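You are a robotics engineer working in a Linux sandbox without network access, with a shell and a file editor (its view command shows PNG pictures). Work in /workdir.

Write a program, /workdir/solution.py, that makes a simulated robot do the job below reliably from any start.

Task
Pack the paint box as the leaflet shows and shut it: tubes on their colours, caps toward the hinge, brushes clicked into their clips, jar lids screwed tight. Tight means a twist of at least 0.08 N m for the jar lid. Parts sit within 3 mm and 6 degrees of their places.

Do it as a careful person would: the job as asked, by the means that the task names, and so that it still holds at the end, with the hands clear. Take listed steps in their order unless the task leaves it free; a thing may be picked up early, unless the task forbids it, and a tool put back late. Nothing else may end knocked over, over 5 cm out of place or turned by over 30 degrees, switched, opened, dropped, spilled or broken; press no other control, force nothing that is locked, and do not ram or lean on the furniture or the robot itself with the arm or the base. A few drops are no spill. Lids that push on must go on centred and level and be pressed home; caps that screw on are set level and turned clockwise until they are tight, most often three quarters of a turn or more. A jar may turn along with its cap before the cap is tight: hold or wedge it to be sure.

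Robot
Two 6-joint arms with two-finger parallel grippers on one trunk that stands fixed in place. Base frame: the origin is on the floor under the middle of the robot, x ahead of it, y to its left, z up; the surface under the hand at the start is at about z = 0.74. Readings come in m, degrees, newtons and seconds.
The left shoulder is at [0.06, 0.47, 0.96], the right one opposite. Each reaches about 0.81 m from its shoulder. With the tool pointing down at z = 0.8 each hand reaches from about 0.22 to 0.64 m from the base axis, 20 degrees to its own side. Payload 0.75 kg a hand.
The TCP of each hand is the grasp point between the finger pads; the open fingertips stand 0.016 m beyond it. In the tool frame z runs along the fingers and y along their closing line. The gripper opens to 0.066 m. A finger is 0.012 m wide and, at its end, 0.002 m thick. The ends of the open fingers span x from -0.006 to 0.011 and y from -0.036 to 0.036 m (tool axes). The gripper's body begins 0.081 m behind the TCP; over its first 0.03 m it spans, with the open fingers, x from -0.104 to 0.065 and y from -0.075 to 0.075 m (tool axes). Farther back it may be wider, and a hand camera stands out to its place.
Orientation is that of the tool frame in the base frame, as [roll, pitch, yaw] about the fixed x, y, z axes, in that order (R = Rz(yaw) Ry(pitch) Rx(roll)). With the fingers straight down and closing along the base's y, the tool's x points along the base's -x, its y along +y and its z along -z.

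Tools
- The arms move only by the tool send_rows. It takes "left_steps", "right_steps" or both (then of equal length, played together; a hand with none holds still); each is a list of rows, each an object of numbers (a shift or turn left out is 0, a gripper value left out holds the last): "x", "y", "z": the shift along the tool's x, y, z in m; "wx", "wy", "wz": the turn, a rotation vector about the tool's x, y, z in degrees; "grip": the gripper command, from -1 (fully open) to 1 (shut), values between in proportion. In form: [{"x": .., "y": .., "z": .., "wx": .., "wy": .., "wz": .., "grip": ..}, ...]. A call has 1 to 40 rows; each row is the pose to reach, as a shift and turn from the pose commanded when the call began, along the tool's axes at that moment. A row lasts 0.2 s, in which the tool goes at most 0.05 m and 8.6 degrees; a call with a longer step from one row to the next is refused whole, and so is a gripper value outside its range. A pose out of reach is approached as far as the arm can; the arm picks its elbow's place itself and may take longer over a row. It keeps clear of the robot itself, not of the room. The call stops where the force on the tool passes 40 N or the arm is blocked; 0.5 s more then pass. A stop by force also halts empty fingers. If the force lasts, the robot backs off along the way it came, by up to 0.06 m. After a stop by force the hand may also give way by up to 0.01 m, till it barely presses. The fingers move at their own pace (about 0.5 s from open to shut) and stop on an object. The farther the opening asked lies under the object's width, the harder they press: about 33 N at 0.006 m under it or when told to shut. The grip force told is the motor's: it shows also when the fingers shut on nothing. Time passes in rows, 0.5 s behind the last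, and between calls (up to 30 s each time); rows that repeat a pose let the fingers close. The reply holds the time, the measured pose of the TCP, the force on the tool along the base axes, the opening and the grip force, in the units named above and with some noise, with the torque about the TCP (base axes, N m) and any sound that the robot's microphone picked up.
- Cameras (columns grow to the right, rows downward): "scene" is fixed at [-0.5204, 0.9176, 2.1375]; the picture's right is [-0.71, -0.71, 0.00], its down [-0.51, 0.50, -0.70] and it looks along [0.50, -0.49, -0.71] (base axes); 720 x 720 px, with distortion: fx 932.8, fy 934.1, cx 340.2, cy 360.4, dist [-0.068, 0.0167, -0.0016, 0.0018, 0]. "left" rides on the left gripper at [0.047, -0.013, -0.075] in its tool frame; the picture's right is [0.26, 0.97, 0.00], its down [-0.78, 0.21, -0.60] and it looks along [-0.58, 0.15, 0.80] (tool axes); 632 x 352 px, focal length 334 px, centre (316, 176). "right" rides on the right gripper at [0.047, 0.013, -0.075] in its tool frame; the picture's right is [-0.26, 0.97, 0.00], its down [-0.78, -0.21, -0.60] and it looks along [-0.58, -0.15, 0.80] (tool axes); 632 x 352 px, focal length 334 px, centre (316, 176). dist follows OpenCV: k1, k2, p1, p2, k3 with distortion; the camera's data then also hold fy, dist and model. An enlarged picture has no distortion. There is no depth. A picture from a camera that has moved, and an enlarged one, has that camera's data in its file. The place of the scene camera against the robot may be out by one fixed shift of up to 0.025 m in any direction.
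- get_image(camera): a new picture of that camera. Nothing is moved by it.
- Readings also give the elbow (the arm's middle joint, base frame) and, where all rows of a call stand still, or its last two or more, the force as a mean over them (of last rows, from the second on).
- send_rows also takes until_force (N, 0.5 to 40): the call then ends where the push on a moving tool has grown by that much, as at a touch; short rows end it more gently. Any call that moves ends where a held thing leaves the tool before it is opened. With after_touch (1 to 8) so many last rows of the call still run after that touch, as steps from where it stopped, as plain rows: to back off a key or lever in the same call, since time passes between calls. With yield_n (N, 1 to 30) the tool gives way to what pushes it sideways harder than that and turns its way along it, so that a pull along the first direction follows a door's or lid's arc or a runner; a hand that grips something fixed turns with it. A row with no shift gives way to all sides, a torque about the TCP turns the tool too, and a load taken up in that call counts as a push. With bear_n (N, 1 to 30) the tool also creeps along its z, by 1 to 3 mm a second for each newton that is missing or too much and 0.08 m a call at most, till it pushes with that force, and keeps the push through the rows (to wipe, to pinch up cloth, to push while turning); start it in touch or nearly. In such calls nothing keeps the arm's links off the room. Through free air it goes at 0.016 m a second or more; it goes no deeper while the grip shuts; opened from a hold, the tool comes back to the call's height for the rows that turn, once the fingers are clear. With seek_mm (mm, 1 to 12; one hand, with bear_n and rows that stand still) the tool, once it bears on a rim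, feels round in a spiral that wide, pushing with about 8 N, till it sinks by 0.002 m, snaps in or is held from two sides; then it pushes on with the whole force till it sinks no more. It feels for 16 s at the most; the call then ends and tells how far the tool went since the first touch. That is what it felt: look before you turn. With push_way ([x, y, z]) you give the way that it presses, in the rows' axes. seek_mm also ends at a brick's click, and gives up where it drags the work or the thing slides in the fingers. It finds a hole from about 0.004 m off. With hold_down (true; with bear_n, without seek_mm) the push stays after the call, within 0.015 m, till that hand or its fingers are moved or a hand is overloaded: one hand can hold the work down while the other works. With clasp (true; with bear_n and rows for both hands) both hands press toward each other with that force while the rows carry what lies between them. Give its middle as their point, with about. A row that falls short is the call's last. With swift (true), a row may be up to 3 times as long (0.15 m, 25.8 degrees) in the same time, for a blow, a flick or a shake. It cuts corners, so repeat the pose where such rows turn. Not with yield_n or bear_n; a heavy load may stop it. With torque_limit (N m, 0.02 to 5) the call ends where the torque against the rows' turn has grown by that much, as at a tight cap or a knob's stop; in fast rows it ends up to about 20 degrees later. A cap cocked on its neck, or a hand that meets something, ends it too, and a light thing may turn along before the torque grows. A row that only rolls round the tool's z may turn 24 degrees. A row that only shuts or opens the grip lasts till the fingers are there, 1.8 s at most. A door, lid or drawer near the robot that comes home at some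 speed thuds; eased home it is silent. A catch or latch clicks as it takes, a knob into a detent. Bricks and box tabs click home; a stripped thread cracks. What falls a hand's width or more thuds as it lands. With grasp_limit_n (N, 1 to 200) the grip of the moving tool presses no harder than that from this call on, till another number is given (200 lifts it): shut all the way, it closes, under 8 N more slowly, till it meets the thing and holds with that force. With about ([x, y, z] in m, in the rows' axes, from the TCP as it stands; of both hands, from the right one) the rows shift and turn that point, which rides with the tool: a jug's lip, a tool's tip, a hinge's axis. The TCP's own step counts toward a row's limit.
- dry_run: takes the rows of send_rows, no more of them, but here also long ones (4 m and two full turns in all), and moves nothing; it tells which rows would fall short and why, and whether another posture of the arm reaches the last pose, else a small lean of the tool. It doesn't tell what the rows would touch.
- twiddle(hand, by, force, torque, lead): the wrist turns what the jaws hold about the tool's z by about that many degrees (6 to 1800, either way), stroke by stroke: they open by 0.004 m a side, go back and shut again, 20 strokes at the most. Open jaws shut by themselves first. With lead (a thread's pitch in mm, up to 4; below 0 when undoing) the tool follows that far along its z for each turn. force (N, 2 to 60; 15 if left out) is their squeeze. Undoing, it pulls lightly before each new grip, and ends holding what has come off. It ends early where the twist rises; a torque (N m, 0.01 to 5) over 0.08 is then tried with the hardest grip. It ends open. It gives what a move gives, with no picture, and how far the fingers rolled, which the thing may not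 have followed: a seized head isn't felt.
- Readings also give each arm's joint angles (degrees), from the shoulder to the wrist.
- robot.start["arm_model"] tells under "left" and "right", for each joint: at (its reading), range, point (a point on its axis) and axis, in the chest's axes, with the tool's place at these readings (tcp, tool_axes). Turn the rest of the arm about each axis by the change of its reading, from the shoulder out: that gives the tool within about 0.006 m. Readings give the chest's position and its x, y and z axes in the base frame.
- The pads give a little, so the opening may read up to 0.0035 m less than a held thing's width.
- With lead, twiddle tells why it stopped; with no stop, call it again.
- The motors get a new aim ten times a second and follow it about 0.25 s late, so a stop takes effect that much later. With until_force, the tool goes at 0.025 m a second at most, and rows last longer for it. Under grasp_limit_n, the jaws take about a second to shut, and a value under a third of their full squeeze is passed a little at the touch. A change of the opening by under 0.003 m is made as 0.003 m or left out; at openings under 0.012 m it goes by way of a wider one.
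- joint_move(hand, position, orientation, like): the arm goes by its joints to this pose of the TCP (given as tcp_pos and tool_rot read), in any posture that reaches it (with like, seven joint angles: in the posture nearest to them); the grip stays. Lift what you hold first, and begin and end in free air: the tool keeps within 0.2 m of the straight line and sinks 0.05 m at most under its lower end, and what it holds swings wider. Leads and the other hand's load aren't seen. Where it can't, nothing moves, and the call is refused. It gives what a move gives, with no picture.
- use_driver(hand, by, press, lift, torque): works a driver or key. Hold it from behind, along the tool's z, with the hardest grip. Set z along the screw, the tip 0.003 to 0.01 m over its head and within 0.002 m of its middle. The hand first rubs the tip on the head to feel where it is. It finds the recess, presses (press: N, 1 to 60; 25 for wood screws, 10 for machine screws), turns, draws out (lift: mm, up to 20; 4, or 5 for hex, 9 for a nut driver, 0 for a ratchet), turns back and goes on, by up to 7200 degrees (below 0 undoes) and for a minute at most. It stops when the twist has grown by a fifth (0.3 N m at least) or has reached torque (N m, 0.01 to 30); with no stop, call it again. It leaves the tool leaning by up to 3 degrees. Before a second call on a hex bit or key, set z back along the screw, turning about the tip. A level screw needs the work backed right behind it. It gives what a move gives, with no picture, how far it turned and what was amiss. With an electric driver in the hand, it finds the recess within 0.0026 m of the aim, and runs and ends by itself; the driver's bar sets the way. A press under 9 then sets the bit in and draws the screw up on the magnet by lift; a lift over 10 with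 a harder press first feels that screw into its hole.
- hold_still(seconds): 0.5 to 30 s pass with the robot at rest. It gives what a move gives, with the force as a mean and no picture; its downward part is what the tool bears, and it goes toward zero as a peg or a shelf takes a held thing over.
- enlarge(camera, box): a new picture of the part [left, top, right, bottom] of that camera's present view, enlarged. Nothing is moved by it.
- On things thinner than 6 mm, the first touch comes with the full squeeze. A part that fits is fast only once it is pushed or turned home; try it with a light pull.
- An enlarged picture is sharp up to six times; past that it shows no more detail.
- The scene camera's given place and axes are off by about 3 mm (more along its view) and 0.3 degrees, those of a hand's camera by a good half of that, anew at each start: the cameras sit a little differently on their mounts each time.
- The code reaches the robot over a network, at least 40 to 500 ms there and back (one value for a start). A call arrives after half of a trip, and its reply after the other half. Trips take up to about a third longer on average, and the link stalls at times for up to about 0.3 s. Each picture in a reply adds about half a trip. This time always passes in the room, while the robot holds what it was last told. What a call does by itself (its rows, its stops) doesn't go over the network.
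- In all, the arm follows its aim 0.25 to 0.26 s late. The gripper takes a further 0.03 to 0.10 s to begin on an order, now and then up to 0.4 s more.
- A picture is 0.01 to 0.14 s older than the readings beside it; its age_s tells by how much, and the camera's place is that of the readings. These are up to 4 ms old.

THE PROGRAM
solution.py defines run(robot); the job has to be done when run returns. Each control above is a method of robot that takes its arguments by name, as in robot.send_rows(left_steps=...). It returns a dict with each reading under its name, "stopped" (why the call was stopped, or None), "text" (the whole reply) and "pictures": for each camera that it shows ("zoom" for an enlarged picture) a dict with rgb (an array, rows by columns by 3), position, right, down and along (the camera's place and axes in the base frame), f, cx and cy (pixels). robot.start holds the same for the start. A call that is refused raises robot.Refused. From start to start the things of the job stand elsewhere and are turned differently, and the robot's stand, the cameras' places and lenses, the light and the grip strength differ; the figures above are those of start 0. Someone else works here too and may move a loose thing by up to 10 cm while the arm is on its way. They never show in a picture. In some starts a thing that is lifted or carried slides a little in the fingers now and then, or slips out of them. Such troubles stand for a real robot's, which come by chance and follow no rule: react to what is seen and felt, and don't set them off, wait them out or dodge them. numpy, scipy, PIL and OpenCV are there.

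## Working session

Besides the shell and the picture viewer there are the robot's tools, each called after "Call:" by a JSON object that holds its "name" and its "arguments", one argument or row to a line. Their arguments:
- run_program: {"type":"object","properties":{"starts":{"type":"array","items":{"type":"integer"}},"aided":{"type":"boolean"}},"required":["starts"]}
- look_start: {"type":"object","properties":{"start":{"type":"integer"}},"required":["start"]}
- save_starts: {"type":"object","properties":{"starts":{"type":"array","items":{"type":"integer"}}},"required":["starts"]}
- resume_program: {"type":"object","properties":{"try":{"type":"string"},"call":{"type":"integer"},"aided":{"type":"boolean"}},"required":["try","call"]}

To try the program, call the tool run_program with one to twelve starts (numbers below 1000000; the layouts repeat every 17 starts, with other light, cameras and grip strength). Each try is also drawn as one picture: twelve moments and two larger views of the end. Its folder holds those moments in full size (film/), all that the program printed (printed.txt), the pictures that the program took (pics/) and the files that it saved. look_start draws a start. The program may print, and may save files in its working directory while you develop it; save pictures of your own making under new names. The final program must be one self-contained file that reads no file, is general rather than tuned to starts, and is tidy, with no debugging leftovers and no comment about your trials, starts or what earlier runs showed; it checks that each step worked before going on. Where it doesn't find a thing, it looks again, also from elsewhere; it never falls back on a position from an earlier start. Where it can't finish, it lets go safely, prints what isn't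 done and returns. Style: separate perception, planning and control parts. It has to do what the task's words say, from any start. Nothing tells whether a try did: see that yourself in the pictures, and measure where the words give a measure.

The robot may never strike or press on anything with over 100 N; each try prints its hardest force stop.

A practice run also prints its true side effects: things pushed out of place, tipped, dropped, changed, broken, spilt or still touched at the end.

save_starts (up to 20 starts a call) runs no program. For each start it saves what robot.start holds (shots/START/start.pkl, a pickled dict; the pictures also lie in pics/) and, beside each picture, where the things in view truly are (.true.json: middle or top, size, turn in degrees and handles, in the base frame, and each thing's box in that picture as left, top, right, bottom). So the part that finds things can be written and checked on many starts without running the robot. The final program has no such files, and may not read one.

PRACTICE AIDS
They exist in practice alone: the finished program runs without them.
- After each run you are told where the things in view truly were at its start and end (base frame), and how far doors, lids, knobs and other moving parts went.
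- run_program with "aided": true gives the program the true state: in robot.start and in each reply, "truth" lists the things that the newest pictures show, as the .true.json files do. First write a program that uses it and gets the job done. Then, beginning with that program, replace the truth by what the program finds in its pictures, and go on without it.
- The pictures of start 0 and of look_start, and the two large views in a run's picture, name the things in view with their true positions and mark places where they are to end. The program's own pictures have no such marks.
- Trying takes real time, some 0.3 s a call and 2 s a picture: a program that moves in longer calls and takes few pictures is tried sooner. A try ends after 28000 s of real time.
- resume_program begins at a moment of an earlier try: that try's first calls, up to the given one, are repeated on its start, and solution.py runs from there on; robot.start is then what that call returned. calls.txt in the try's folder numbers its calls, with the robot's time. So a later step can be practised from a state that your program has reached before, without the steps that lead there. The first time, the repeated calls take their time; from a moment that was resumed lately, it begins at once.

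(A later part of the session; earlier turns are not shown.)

Call:
{"name": "run_program", "arguments": {
  "starts": [65,60,58,59,55,51,53,63,64,66,52,56],
  "aided": true
}}

```text
start 65: the program ran to its end; ended at 2634 s after 1380 calls; force stops 0; side effects: none; picture: runs/043_start65/film.png
truly, at the start (base frame, m): paint box middle [0.523, 0.049, 0.758], turned 9.0 degrees; white paint tube middle [0.433, 0.314, 0.749], turned -47.0 degrees; yellow paint tube middle [0.421, 0.417, 0.749], turned -62.0 degrees; orange paint tube middle [0.548, 0.412, 0.749], turned -2.0 degrees; red paint tube middle [0.318, 0.266, 0.749], turned -91.0 degrees; purple paint tube middle [0.322, 0.394, 0.749], turned -7.0 degrees; blue paint tube middle [0.576, 0.258, 0.749], turned 48.0 degrees; green paint tube middle [0.508, 0.536, 0.749], turned -74.0 degrees; wax jar middle [0.265, -0.326, 0.758], turned 134.0 degrees; wax jar middle [0.655, -0.219, 0.758], turned 136.0 degrees; tack tin middle [0.634, -0.145, 0.759], turned 87.0 degrees; red paint brush middle [0.456, -0.217, 0.756], turned 11.0 degrees; blue paint brush middle [0.443, -0.151, 0.756], turned 11.0 degrees; black paint brush middle [0.45, -0.184, 0.757], turned 11.0 degrees; jar lid middle [0.327, -0.327, 0.745], turned 62.0 degrees; jar lid middle [0.276, -0.207, 0.745], turned 174.0 degrees
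truly, at the end (base frame, m): paint box middle [0.344, 0.067, 0.758], turned -89.0 degrees; white paint tube middle [0.305, 0.188, 0.757], turned -92.0 degrees; yellow paint tube middle [0.303, 0.159, 0.757], turned -89.0 degrees; orange paint tube middle [0.303, 0.125, 0.757], turned -90.0 degrees; blue paint tube middle [0.305, 0.027, 0.757], turned -89.0 degrees; green paint tube middle [0.303, -0.006, 0.757], turned -89.0 degrees; wax jar middle [0.342, -0.05, 0.766], turned 179.0 degrees; wax jar middle [0.289, -0.051, 0.766], turned 179.0 degrees; tack tin middle [0.411, -0.049, 0.767], turned -89.0 degrees; red paint brush middle [0.38, 0.094, 0.765], turned -90.0 degrees; blue paint brush middle [0.407, 0.095, 0.766], turned -90.0 degrees; black paint brush middle [0.434, 0.095, 0.766], turned -89.0 degrees; jar lid middle [0.342, -0.05, 0.782], turned -19.0 degrees; jar lid middle [0.289, -0.051, 0.782], turned 83.0 degrees; paint box lid middle [0.513, 0.069, 0.879], turned to 105.0 degrees (shut 0.0, open 105.0); brush rest middle [0.449, -0.184, 0.748], turned -80.0 degrees
truly, parts that move: paint box lid turns from 0 (shut) to 105 (open) degrees: 105 at the start, 105 to 105 on the way, 105 at the end
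CAPPED
calls 1380 pics 416 real 2897 cpu 392 sim 2633.5

start 60: the program ran to its end; ended at 1276 s after 719 calls; force stops 0; side effects: none; picture: runs/043_start60/film.png
truly, at the start (base frame, m): paint box middle [0.544, 0.07, 0.758], turned 87.0 degrees; white paint tube middle [0.653, 0.32, 0.749], turned 78.0 degrees; yellow paint tube middle [0.374, 0.274, 0.749], turned 82.0 degrees; orange paint tube middle [0.536, 0.319, 0.749], turned 125.0 degrees; red paint tube middle [0.55, 0.517, 0.749], turned -119.0 degrees; purple paint tube middle [0.367, 0.511, 0.749], turned 135.0 degrees; blue paint tube middle [0.372, 0.356, 0.749], turned 96.0 degrees; green paint tube middle [0.506, 0.427, 0.749], turned 96.0 degrees; wax jar middle [0.324, -0.18, 0.758], turned 148.0 degrees; wax jar middle [0.59, -0.365, 0.758], turned 107.0 degrees; tack tin middle [0.368, -0.316, 0.759], turned 117.0 degrees; red paint brush middle [0.492, -0.252, 0.756], turned -8.0 degrees; blue paint brush middle [0.502, -0.186, 0.756], turned -8.0 degrees; black paint brush middle [0.497, -0.219, 0.757], turned -8.0 degrees; jar lid middle [0.348, -0.248, 0.745], turned 91.0 degrees; jar lid middle [0.363, -0.397, 0.745], turned 45.0 degrees
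truly, at the end (base frame, m): paint box middle [0.387, 0.048, 0.758], turned -87.0 degrees; white paint tube middle [0.34, 0.169, 0.757], turned -89.0 degrees; yellow paint tube middle [0.342, 0.138, 0.757], turned -87.0 degrees; orange paint tube middle [0.344, 0.104, 0.757], turned -87.0 degrees; red paint tube middle [0.346, 0.072, 0.757], turned -87.0 degrees; purple paint tube middle [0.348, 0.037, 0.757], turned -87.0 degrees; blue paint tube middle [0.349, 0.004, 0.757], turned -88.0 degrees; green paint tube middle [0.351, -0.028, 0.757], turned -87.0 degrees; wax jar middle [0.39, -0.069, 0.766], turned 92.0 degrees; wax jar middle [0.338, -0.072, 0.766], turned 2.0 degrees; red paint brush middle [0.422, 0.077, 0.765], turned -87.0 degrees; blue paint brush middle [0.449, 0.078, 0.766], turned -87.0 degrees; black paint brush middle [0.476, 0.08, 0.766], turned -87.0 degrees; jar lid middle [0.338, -0.072, 0.782], turned 3.0 degrees; jar lid middle [0.39, -0.069, 0.782], turned -42.0 degrees
The paint box is packed and shut.
calls 719 pics 189 real 1500 cpu 148 sim 1275.4

start 58: the program ran to its end; ended at 1600 s after 870 calls; force stops 0; side effects: none; picture: runs/043_start58/film.png
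truly, at the start (base frame, m): paint box middle [0.514, -0.067, 0.758], turned -90.0 degrees; white paint tube middle [0.635, 0.151, 0.749], turned 118.0 degrees; yellow paint tube middle [0.429, 0.191, 0.749], turned 4.0 degrees; orange paint tube middle [0.619, 0.343, 0.749], turned 110.0 degrees; red paint tube middle [0.324, -0.134, 0.749], turned 159.0 degrees; purple paint tube middle [0.535, 0.441, 0.749], turned 137.0 degrees; blue paint tube middle [0.519, 0.245, 0.749], turned -113.0 degrees; green paint tube middle [0.403, 0.441, 0.749], turned 34.0 degrees; wax jar middle [0.324, -0.239, 0.758], turned 3.0 degrees; wax jar middle [0.39, -0.592, 0.758], turned 98.0 degrees; tack tin middle [0.672, -0.498, 0.759], turned 177.0 degrees; red paint brush middle [0.441, -0.381, 0.756], turned -19.0 degrees; blue paint brush middle [0.463, -0.318, 0.756], turned -19.0 degrees; black paint brush middle [0.452, -0.35, 0.757], turned -19.0 degrees; jar lid middle [0.518, -0.503, 0.745], turned 131.0 degrees; jar lid middle [0.651, -0.383, 0.745], turned -150.0 degrees
truly, at the end (base frame, m): paint box middle [0.38, 0.02, 0.758], turned -93.0 degrees; white paint tube middle [0.348, 0.146, 0.758], turned -92.0 degrees; yellow paint tube middle [0.343, 0.114, 0.757], turned -94.0 degrees; orange paint tube middle [0.342, 0.081, 0.757], turned -93.0 degrees; red paint tube middle [0.342, 0.048, 0.757], turned -92.0 degrees; purple paint tube middle [0.341, 0.016, 0.757], turned -92.0 degrees; blue paint tube middle [0.339, -0.018, 0.757], turned -93.0 degrees; green paint tube middle [0.337, -0.052, 0.757], turned -93.0 degrees; red paint brush middle [0.418, 0.045, 0.765], turned -93.0 degrees; blue paint brush middle [0.445, 0.044, 0.766], turned -92.0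 degrees; black paint brush middle [0.472, 0.043, 0.766], turned -93.0 degrees; brush rest middle [0.452, -0.35, 0.748], turned -109.0 degrees
The paint box is packed and shut.
calls 870 pics 235 real 1768 cpu 189 sim 1600.3

start 59: the program ran to its end; ended at 1682 s after 965 calls; force stops 2, the hardest at 40 N; side effects: none; picture: runs/043_start59/film.png
truly, at the start (base frame, m): paint box middle [0.58, -0.046, 0.758], turned 88.0 degrees; white paint tube middle [0.722, 0.221, 0.749], turned -164.0 degrees; yellow paint tube middle [0.61, 0.169, 0.749], turned 74.0 degrees; orange paint tube middle [0.534, 0.252, 0.749], turned 105.0 degrees; red paint tube middle [0.461, 0.178, 0.749], turned -67.0 degrees; purple paint tube middle [0.411, 0.293, 0.749], turned 21.0 degrees; blue paint tube middle [0.618, 0.398, 0.749], turned 66.0 degrees; green paint tube middle [0.401, 0.509, 0.749], turned 5.0 degrees; wax jar middle [0.556, -0.399, 0.758], turned 11.0 degrees; wax jar middle [0.563, -0.577, 0.758], turned 100.0 degrees; tack tin middle [0.657, -0.386, 0.759], turned 111.0 degrees; red paint brush middle [0.522, -0.332, 0.756], turned -1.0 degrees; blue paint brush middle [0.524, -0.265, 0.756], turned -1.0 degrees; black paint brush middle [0.523, -0.299, 0.757], turned -1.0 degrees; jar lid middle [0.506, -0.482, 0.745], turned 149.0 degrees; jar lid middle [0.403, -0.544, 0.745], turned 32.0 degrees
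truly, at the end (base frame, m): paint box middle [0.444, 0.037, 0.758], turned -95.0 degrees; white paint tube middle [0.416, 0.163, 0.757], turned -95.0 degrees; yellow paint tube middle [0.411, 0.132, 0.757], turned -94.0 degrees; orange paint tube middle [0.408, 0.099, 0.757], turned -95.0 degrees; red paint tube middle [0.405, 0.066, 0.757], turned -94.0 degrees; purple paint tube middle [0.405, 0.033, 0.757], turned -95.0 degrees; blue paint tube middle [0.402, 0.0, 0.757], turned -95.0 degrees; green paint tube middle [0.399, -0.032, 0.757], turned -95.0 degrees; red paint brush middle [0.483, 0.061, 0.765], turned -95.0 degrees; blue paint brush middle [0.51, 0.059, 0.766], turned -95.0 degrees; black paint brush middle [0.537, 0.056, 0.767], turned -95.0 degrees
The paint box is packed and shut.
calls 965 pics 254 real 1942 cpu 181 sim 1682.3

start 55: the program ran to its end; ended at 1428 s after 815 calls; force stops 0; side effects: none; picture: runs/043_start55/film.png
truly, at the start (base frame, m): paint box middle [0.488, -0.078, 0.758], turned -82.0 degrees; white paint tube middle [0.229, -0.098, 0.749], turned -180.0 degrees; yellow paint tube middle [0.599, 0.217, 0.749], turned 34.0 degrees; orange paint tube middle [0.359, 0.414, 0.749], turned 138.0 degrees; red paint tube middle [0.511, 0.308, 0.749], turned 72.0 degrees; purple paint tube middle [0.31, 0.299, 0.749], turned 10.0 degrees; blue paint tube middle [0.437, 0.246, 0.749], turned -96.0 degrees; green paint tube middle [0.311, 0.205, 0.749], turned 107.0 degrees; wax jar middle [0.275, -0.214, 0.758], turned -125.0 degrees; wax jar middle [0.332, -0.528, 0.758], turned 18.0 degrees; tack tin middle [0.532, -0.324, 0.759], turned -134.0 degrees; red paint brush middle [0.364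, -0.364, 0.756], turned -11.0 degrees; blue paint brush middle [0.376, -0.298, 0.756], turned -11.0 degrees; black paint brush middle [0.37, -0.331, 0.757], turned -11.0 degrees; jar lid middle [0.393, -0.443, 0.745], turned 143.0 degrees; jar lid middle [0.327, -0.457, 0.745], turned 82.0 degrees
truly, at the end (base frame, m): paint box middle [0.349, 0.001, 0.758], turned -92.0 degrees; white paint tube middle [0.313, 0.128, 0.757], turned -91.0 degrees; yellow paint tube middle [0.312, 0.095, 0.757], turned -92.0 degrees; orange paint tube middle [0.31, 0.062, 0.757], turned -92.0 degrees; red paint tube middle [0.309, 0.028, 0.757], turned -93.0 degrees; purple paint tube middle [0.307, -0.004, 0.757], turned -92.0 degrees; blue paint tube middle [0.308, -0.038, 0.757], turned -92.0 degrees; green paint tube middle [0.306, -0.073, 0.757], turned -94.0 degrees; wax jar middle [0.288, -0.114, 0.766], turned 178.0 degrees; wax jar middle [0.341, -0.116, 0.766], turned -92.0 degrees; red paint brush middle [0.387, 0.026, 0.765], turned -93.0 degrees; blue paint brush middle [0.414, 0.025, 0.766], turned -92.0 degrees; black paint brush middle [0.441, 0.024, 0.766], turned -92.0 degrees; jar lid middle [0.341, -0.116, 0.782], turned 51.0 degrees; jar lid middle [0.288, -0.114, 0.782], turned -12.0 degrees; brush rest middle [0.37, -0.331, 0.748], turned -101.0 degrees
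FORCED hand sight
The paint box is packed and shut.
calls 815 pics 204 real 1621 cpu 179 sim 1427.9

start 51: the program ran to its end; ended at 1226 s after 495 calls; force stops 0; side effects: none; picture: runs/043_start51/film.png
truly, at the start (base frame, m): paint box middle [0.456, 0.005, 0.758], turned -85.0 degrees; white paint tube middle [0.344, 0.23, 0.749], turned -82.0 degrees; yellow paint tube middle [0.417, 0.464, 0.749], turned -140.0 degrees; orange paint tube middle [0.328, 0.295, 0.749], turned -104.0 degrees; red paint tube middle [0.486, 0.217, 0.749], turned 64.0 degrees; purple paint tube middle [0.286, 0.435, 0.749], turned -111.0 degrees; blue paint tube middle [0.657, 0.185, 0.749], turned -137.0 degrees; green paint tube middle [0.656, 0.316, 0.749], turned 27.0 degrees; wax jar middle [0.578, -0.452, 0.758], turned 82.0 degrees; wax jar middle [0.283, -0.132, 0.758], turned 108.0 degrees; tack tin middle [0.275, -0.285, 0.759], turned -4.0 degrees; red paint brush middle [0.435, -0.259, 0.756], turned 0.0 degrees; blue paint brush middle [0.435, -0.192, 0.756], turned 0.0 degrees; black paint brush middle [0.435, -0.225, 0.757], turned 0.0 degrees; jar lid middle [0.592, -0.242, 0.745], turned -50.0 degrees; jar lid middle [0.398, -0.336, 0.745], turned 125.0 degrees
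truly, at the end (base frame, m): paint box middle [0.359, 0.005, 0.758], turned -86.0 degrees; white paint tube middle [0.311, 0.127, 0.757], turned -86.0 degrees; yellow paint tube middle [0.314, 0.095, 0.757], turned -87.0 degrees; orange paint tube middle [0.315, 0.061, 0.757], turned -86.0 degrees; red paint tube middle [0.567, 0.265, 0.751], turned 157.0 degrees; purple paint tube middle [0.32, -0.004, 0.757], turned -86.0 degrees; blue paint tube middle [0.321, -0.037, 0.757], turned -85.0 degrees; green paint tube middle [0.325, -0.07, 0.757], turned -86.0 degrees; wax jar middle [0.578, -0.452, 0.758], turned 82.0 degrees; wax jar middle [0.446, -0.42, 0.758], turned 30.0 degrees; tack tin middle [0.275, -0.285, 0.759], turned -4.0 degrees; red paint brush middle [0.435, -0.259, 0.756], turned 0.0 degrees; blue paint brush middle [0.435, -0.192, 0.756], turned 0.0 degrees; black paint brush middle [0.435, -0.225, 0.757], turned 0.0 degrees; jar lid middle [0.592, -0.242, 0.745], turned -50.0 degrees; jar lid middle [0.398, -0.336, 0.745], turned 125.0 degrees
CAPPED
calls 495 pics 176 real 1298 cpu 192 sim 1225.6

start 53: the program ran to its end; ended at 1277 s after 690 calls; force stops 0; side effects: none; picture: runs/043_start53/film.png
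truly, at the start (base frame, m): paint box middle [0.492, 0.014, 0.758], turned -91.0 degrees; white paint tube middle [0.585, 0.222, 0.749], turned -119.0 degrees; yellow paint tube middle [0.324, 0.115, 0.749], turned 4.0 degrees; orange paint tube middle [0.686, 0.346, 0.749], turned 108.0 degrees; red paint tube middle [0.382, 0.478, 0.749], turned 142.0 degrees; purple paint tube middle [0.483, 0.471, 0.749], turned 180.0 degrees; blue paint tube middle [0.537, 0.325, 0.749], turned -44.0 degrees; green paint tube middle [0.373, 0.323, 0.749], turned -7.0 degrees; wax jar middle [0.442, -0.361, 0.758], turned -59.0 degrees; wax jar middle [0.434, -0.492, 0.758], turned -81.0 degrees; tack tin middle [0.574, -0.333, 0.759], turned -95.0 degrees; red paint brush middle [0.546, -0.252, 0.756], turned -1.0 degrees; blue paint brush middle [0.548, -0.185, 0.756], turned -1.0 degrees; black paint brush middle [0.547, -0.219, 0.757], turned -1.0 degrees; jar lid middle [0.432, -0.43, 0.745], turned 159.0 degrees; jar lid middle [0.51, -0.51, 0.745], turned 77.0 degrees
truly, at the end (base frame, m): paint box middle [0.387, 0.046, 0.758], turned -89.0 degrees; white paint tube middle [0.345, 0.17, 0.757], turned -89.0 degrees; yellow paint tube middle [0.347, 0.137, 0.757], turned -90.0 degrees; orange paint tube middle [0.347, 0.104, 0.757], turned -89.0 degrees; red paint tube middle [0.345, 0.071, 0.757], turned -90.0 degrees; purple paint tube middle [0.347, 0.039, 0.757], turned -88.0 degrees; blue paint tube middle [0.347, 0.005, 0.757], turned -90.0 degrees; green paint tube middle [0.349, -0.027, 0.757], turned -89.0 degrees; red paint brush middle [0.424, 0.073, 0.765], turned -89.0 degrees; blue paint brush middle [0.451, 0.074, 0.766], turned -89.0 degrees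; black paint brush middle [0.478, 0.074, 0.766], turned -89.0 degrees
The paint box is packed and shut.
calls 690 pics 177 real 1463 cpu 141 sim 1276.6

start 63: the program ran to its end; ended at 2099 s after 881 calls; force stops 0; side effects: none; picture: runs/043_start63/film.png
truly, at the start (base frame, m): paint box middle [0.365, 0.074, 0.758], turned -88.0 degrees; white paint tube middle [0.475, 0.276, 0.749], turned 85.0 degrees; yellow paint tube middle [0.418, 0.38, 0.749], turned 34.0 degrees; orange paint tube middle [0.67, 0.205, 0.749], turned 138.0 degrees; red paint tube middle [0.273, 0.345, 0.749], turned 79.0 degrees; purple paint tube middle [0.316, 0.284, 0.749], turned 91.0 degrees; blue paint tube middle [0.37, 0.542, 0.749], turned 99.0 degrees; green paint tube middle [0.27, 0.49, 0.749], turned 177.0 degrees; wax jar middle [0.538, -0.27, 0.758], turned -81.0 degrees; wax jar middle [0.32, -0.278, 0.758], turned -111.0 degrees; tack tin middle [0.412, -0.335, 0.759], turned 166.0 degrees; red paint brush middle [0.397, -0.199, 0.756], turned 9.0 degrees; blue paint brush middle [0.387, -0.133, 0.756], turned 9.0 degrees; black paint brush middle [0.392, -0.166, 0.757], turned 9.0 degrees; jar lid middle [0.285, -0.334, 0.745], turned 3.0 degrees; jar lid middle [0.241, -0.255, 0.745], turned 28.0 degrees
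truly, at the end (base frame, m): paint box middle [0.365, 0.074, 0.758], turned -87.0 degrees; white paint tube middle [0.32, 0.196, 0.757], turned -88.0 degrees; yellow paint tube middle [0.322, 0.164, 0.757], turned -88.0 degrees; orange paint tube middle [0.322, 0.132, 0.757], turned -88.0 degrees; red paint tube middle [0.324, 0.098, 0.757], turned -87.0 degrees; purple paint tube middle [0.326, 0.065, 0.757], turned -88.0 degrees; blue paint tube middle [0.327, 0.031, 0.757], turned -87.0 degrees; green paint tube middle [0.328, -0.001, 0.757], turned -88.0 degrees; wax jar middle [0.291, -0.138, 0.757], turned -88.0 degrees; wax jar middle [0.367, -0.043, 0.766], turned -177.0 degrees; tack tin middle [0.436, -0.039, 0.767], turned -87.0 degrees; red paint brush middle [0.401, 0.103, 0.765], turned -88.0 degrees; blue paint brush middle [0.427, 0.104, 0.766], turned -87.0 degrees; black paint brush middle [0.454, 0.105, 0.766], turned -88.0 degrees; jar lid middle [0.367, -0.043, 0.782], turned -85.0 degrees; jar lid middle [0.29, -0.118, 0.757], turned 2.0 degrees
truly, parts that move: paint box lid turns from 0 (shut) to 105 (open) degrees: 105 at the start, 105 to 105 on the way, 105 at the end
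CAPPED
calls 881 pics 279 real 2081 cpu 230 sim 2098.4

start 64: the program ran to its end; ended at 1331 s after 736 calls; force stops 0; side effects: none; picture: runs/043_start64/film.png
truly, at the start (base frame, m): paint box middle [0.413, 0.006, 0.758], turned -89.0 degrees; white paint tube middle [0.367, 0.29, 0.749], turned 102.0 degrees; yellow paint tube middle [0.272, 0.49, 0.749], turned -59.0 degrees; orange paint tube middle [0.504, 0.395, 0.749], turned 123.0 degrees; red paint tube middle [0.265, 0.23, 0.749], turned -160.0 degrees; purple paint tube middle [0.398, 0.429, 0.749], turned -14.0 degrees; blue paint tube middle [0.62, 0.219, 0.749], turned 68.0 degrees; green paint tube middle [0.24, 0.051, 0.749], turned -6.0 degrees; wax jar middle [0.55, -0.387, 0.758], turned -94.0 degrees; wax jar middle [0.556, -0.242, 0.758], turned 142.0 degrees; tack tin middle [0.23, -0.218, 0.759], turned 148.0 degrees; red paint brush middle [0.38, -0.29, 0.756], turned -4.0 degrees; blue paint brush middle [0.384, -0.223, 0.756], turned -4.0 degrees; black paint brush middle [0.382, -0.257, 0.757], turned -4.0 degrees; jar lid middle [0.237, -0.3, 0.745], turned -121.0 degrees; jar lid middle [0.455, -0.535, 0.745], turned 85.0 degrees
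truly, at the end (base frame, m): paint box middle [0.348, 0.0, 0.758], turned -91.0 degrees; white paint tube middle [0.311, 0.125, 0.757], turned -91.0 degrees; yellow paint tube middle [0.309, 0.093, 0.757], turned -91.0 degrees; orange paint tube middle [0.308, 0.059, 0.757], turned -90.0 degrees; red paint tube middle [0.308, 0.029, 0.757], turned -90.0 degrees; purple paint tube middle [0.309, -0.006, 0.757], turned -91.0 degrees; blue paint tube middle [0.308, -0.041, 0.757], turned -91.0 degrees; green paint tube middle [0.307, -0.072, 0.757], turned -91.0 degrees; wax jar middle [0.343, -0.117, 0.766], turned 88.0 degrees; tack tin middle [0.411, -0.119, 0.767], turned 89.0 degrees; red paint brush middle [0.386, 0.026, 0.765], turned -91.0 degrees; blue paint brush middle [0.413, 0.026, 0.766], turned -91.0 degrees; black paint brush middle [0.44, 0.025, 0.766], turned -91.0 degrees; jar lid middle [0.343, -0.117, 0.782], turned 146.0 degrees; leaflet middle [0.73, -0.467, 0.873], turned -98.0 degrees
FORCED hand sight
The paint box is packed and shut.
calls 736 pics 184 real 1565 cpu 168 sim 1331.0

start 66: the program ran to its end; ended at 1615 s after 864 calls; force stops 0; side effects: none; picture: runs/043_start66/film.png
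truly, at the start (base frame, m): paint box middle [0.44, 0.064, 0.758], turned -98.0 degrees; white paint tube middle [0.274, 0.561, 0.749], turned 100.0 degrees; yellow paint tube middle [0.485, 0.294, 0.749], turned -119.0 degrees; orange paint tube middle [0.59, 0.442, 0.749], turned -125.0 degrees; red paint tube middle [0.251, 0.013, 0.749], turned 175.0 degrees; purple paint tube middle [0.459, 0.507, 0.749], turned 158.0 degrees; blue paint tube middle [0.381, 0.379, 0.749], turned -10.0 degrees; green paint tube middle [0.269, 0.38, 0.749], turned 62.0 degrees; wax jar middle [0.416, -0.326, 0.758], turned 147.0 degrees; wax jar middle [0.244, -0.26, 0.758], turned 27.0 degrees; tack tin middle [0.552, -0.393, 0.759], turned -65.0 degrees; red paint brush middle [0.462, -0.242, 0.756], turned -13.0 degrees; blue paint brush middle [0.477, -0.177, 0.756], turned -13.0 degrees; black paint brush middle [0.469, -0.21, 0.757], turned -13.0 degrees; jar lid middle [0.503, -0.324, 0.745], turned -30.0 degrees; jar lid middle [0.372, -0.192, 0.745], turned -61.0 degrees
truly, at the end (base frame, m): paint box middle [0.344, 0.046, 0.758], turned -89.0 degrees; white paint tube middle [0.302, 0.169, 0.757], turned -89.0 degrees; yellow paint tube middle [0.301, 0.137, 0.757], turned -88.0 degrees; orange paint tube middle [0.303, 0.105, 0.757], turned -89.0 degrees; red paint tube middle [0.303, 0.072, 0.757], turned 91.0 degrees; purple paint tube middle [0.303, 0.037, 0.757], turned -92.0 degrees; blue paint tube middle [0.305, 0.005, 0.757], turned -89.0 degrees; green paint tube middle [0.305, -0.027, 0.757], turned -89.0 degrees; wax jar middle [0.344, -0.07, 0.766], turned 90.0 degrees; wax jar middle [0.291, -0.072, 0.766], turned 0.0 degrees; red paint brush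 middle [0.381, 0.074, 0.765], turned -89.0 degrees; blue paint brush middle [0.408, 0.075, 0.766], turned -89.0 degrees; black paint brush middle [0.435, 0.076, 0.766], turned -88.0 degrees; jar lid middle [0.291, -0.072, 0.782], turned -172.0 degrees
The paint box is packed and shut.
calls 864 pics 211 real 1836 cpu 163 sim 1615.0

start 52: the program ran to its end; ended at 1237 s after 691 calls; force stops 0; side effects: none; picture: runs/043_start52/film.png
truly, at the start (base frame, m): paint box middle [0.458, -0.034, 0.758], turned -91.0 degrees; white paint tube middle [0.454, 0.2, 0.749], turned 114.0 degrees; yellow paint tube middle [0.374, 0.326, 0.749], turned -65.0 degrees; orange paint tube middle [0.65, 0.211, 0.749], turned -82.0 degrees; red paint tube middle [0.31, 0.172, 0.749], turned 110.0 degrees; purple paint tube middle [0.266, 0.345, 0.749], turned -173.0 degrees; blue paint tube middle [0.565, 0.317, 0.749], turned 6.0 degrees; green paint tube middle [0.413, 0.438, 0.749], turned 150.0 degrees; wax jar middle [0.521, -0.437, 0.758], turned -165.0 degrees; wax jar middle [0.636, -0.438, 0.758], turned -164.0 degrees; tack tin middle [0.628, -0.279, 0.759], turned 94.0 degrees; red paint brush middle [0.359, -0.293, 0.756], turned 2.0 degrees; blue paint brush middle [0.357, -0.226, 0.756], turned 2.0 degrees; black paint brush middle [0.358, -0.26, 0.757], turned 2.0 degrees; jar lid middle [0.57, -0.34, 0.745], turned -37.0 degrees; jar lid middle [0.385, -0.472, 0.745], turned -45.0 degrees
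truly, at the end (base frame, m): paint box middle [0.364, -0.002, 0.758], turned -93.0 degrees; white paint tube middle [0.329, 0.124, 0.757], turned -92.0 degrees; yellow paint tube middle [0.326, 0.091, 0.757], turned -94.0 degrees; orange paint tube middle [0.324, 0.059, 0.757], turned -93.0 degrees; red paint tube middle [0.323, 0.026, 0.757], turned -93.0 degrees; purple paint tube middle [0.324, -0.007, 0.757], turned 88.0 degrees; blue paint tube middle [0.321, -0.04, 0.757], turned -93.0 degrees; green paint tube middle [0.319, -0.073, 0.757], turned -93.0 degrees; red paint brush middle [0.402, 0.023, 0.765], turned -93.0 degrees; blue paint brush middle [0.429, 0.022, 0.766], turned -93.0 degrees; black paint brush middle [0.456, 0.021, 0.766], turned -93.0 degrees
FORCED hand sight
The paint box is packed and shut.
calls 691 pics 180 real 1443 cpu 147 sim 1236.8

start 56: the program ran to its end; ended at 1441 s after 756 calls; force stops 0; side effects: none; picture: runs/043_start56/film.png
truly, at the start (base frame, m): paint box middle [0.577, 0.017, 0.758], turned 1.0 degrees; white paint tube middle [0.412, 0.216, 0.749], turned 100.0 degrees; yellow paint tube middle [0.282, 0.181, 0.749], turned 171.0 degrees; orange paint tube middle [0.572, 0.386, 0.749], turned 87.0 degrees; red paint tube middle [0.369, 0.29, 0.749], turned -59.0 degrees; purple paint tube middle [0.481, 0.502, 0.749], turned 37.0 degrees; blue paint tube middle [0.573, 0.249, 0.749], turned -110.0 degrees; green paint tube middle [0.373, 0.39, 0.749], turned -52.0 degrees; wax jar middle [0.353, -0.377, 0.758], turned 18.0 degrees; wax jar middle [0.514, -0.483, 0.758], turned 159.0 degrees; tack tin middle [0.539, -0.358, 0.759], turned 46.0 degrees; red paint brush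 middle [0.369, -0.254, 0.756], turned -6.0 degrees; blue paint brush middle [0.376, -0.187, 0.756], turned -6.0 degrees; black paint brush middle [0.373, -0.221, 0.757], turned -6.0 degrees; jar lid middle [0.44, -0.521, 0.745], turned 172.0 degrees; jar lid middle [0.519, -0.285, 0.745], turned -13.0 degrees
truly, at the end (base frame, m): paint box middle [0.362, 0.07, 0.758], turned -87.0 degrees; white paint tube middle [0.317, 0.193, 0.757], turned -87.0 degrees; yellow paint tube middle [0.319, 0.16, 0.757], turned -88.0 degrees; orange paint tube middle [0.319, 0.127, 0.757], turned -88.0 degrees; red paint tube middle [0.322, 0.095, 0.757], turned -87.0 degrees; purple paint tube middle [0.324, 0.061, 0.757], turned -88.0 degrees; blue paint tube middle [0.325, 0.028, 0.757], turned -88.0 degrees; green paint tube middle [0.324, -0.004, 0.757], turned -88.0 degrees; wax jar middle [0.311, -0.049, 0.766], turned -89.0 degrees; wax jar middle [0.364, -0.047, 0.766], turned 91.0 degrees; red paint brush middle [0.398, 0.099, 0.765], turned -88.0 degrees; blue paint brush middle [0.425, 0.1, 0.766], turned -87.0 degrees; black paint brush middle [0.452, 0.101, 0.766], turned -88.0 degrees; jar lid middle [0.364, -0.047, 0.782], turned 83.0 degrees; jar lid middle [0.311, -0.049, 0.782], turned -102.0 degrees
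The paint box is packed and shut.
calls 756 pics 201 real 1642 cpu 163 sim 1441.0
```

```bash
cd /workdir; ls; wc -l src/*.py; ls runs | tail -15; cat dev/seg.sh
```

```text
dev
pics
runs
shots
solution.py
src
start0
tmp
   187 src/00_geometry.py
   199 src/10_shapes.py
   288 src/20_vision.py
   143 src/25_things.py
   570 src/30_world.py
   136 src/40_plan.py
   491 src/45_ways.py
   255 src/50_control.py
   671 src/60_job.py
  2940 total
042_start45
042_start48
042_start50
043_start51
043_start52
043_start53
043_start55
043_start56
043_start58
043_start59
043_start60
043_start63
043_start64
043_start65
043_start66
#!/bin/bash
# seg.sh RUNDIRPREFIX from to [width]
awk -F'[][]' -v a=$2 -v b=$3 '$2+0>=a && $2+0<=b' /workdir/runs/$1*/log.txt | sed 's/  */ /g' | cut -c1-${4:-170}
```

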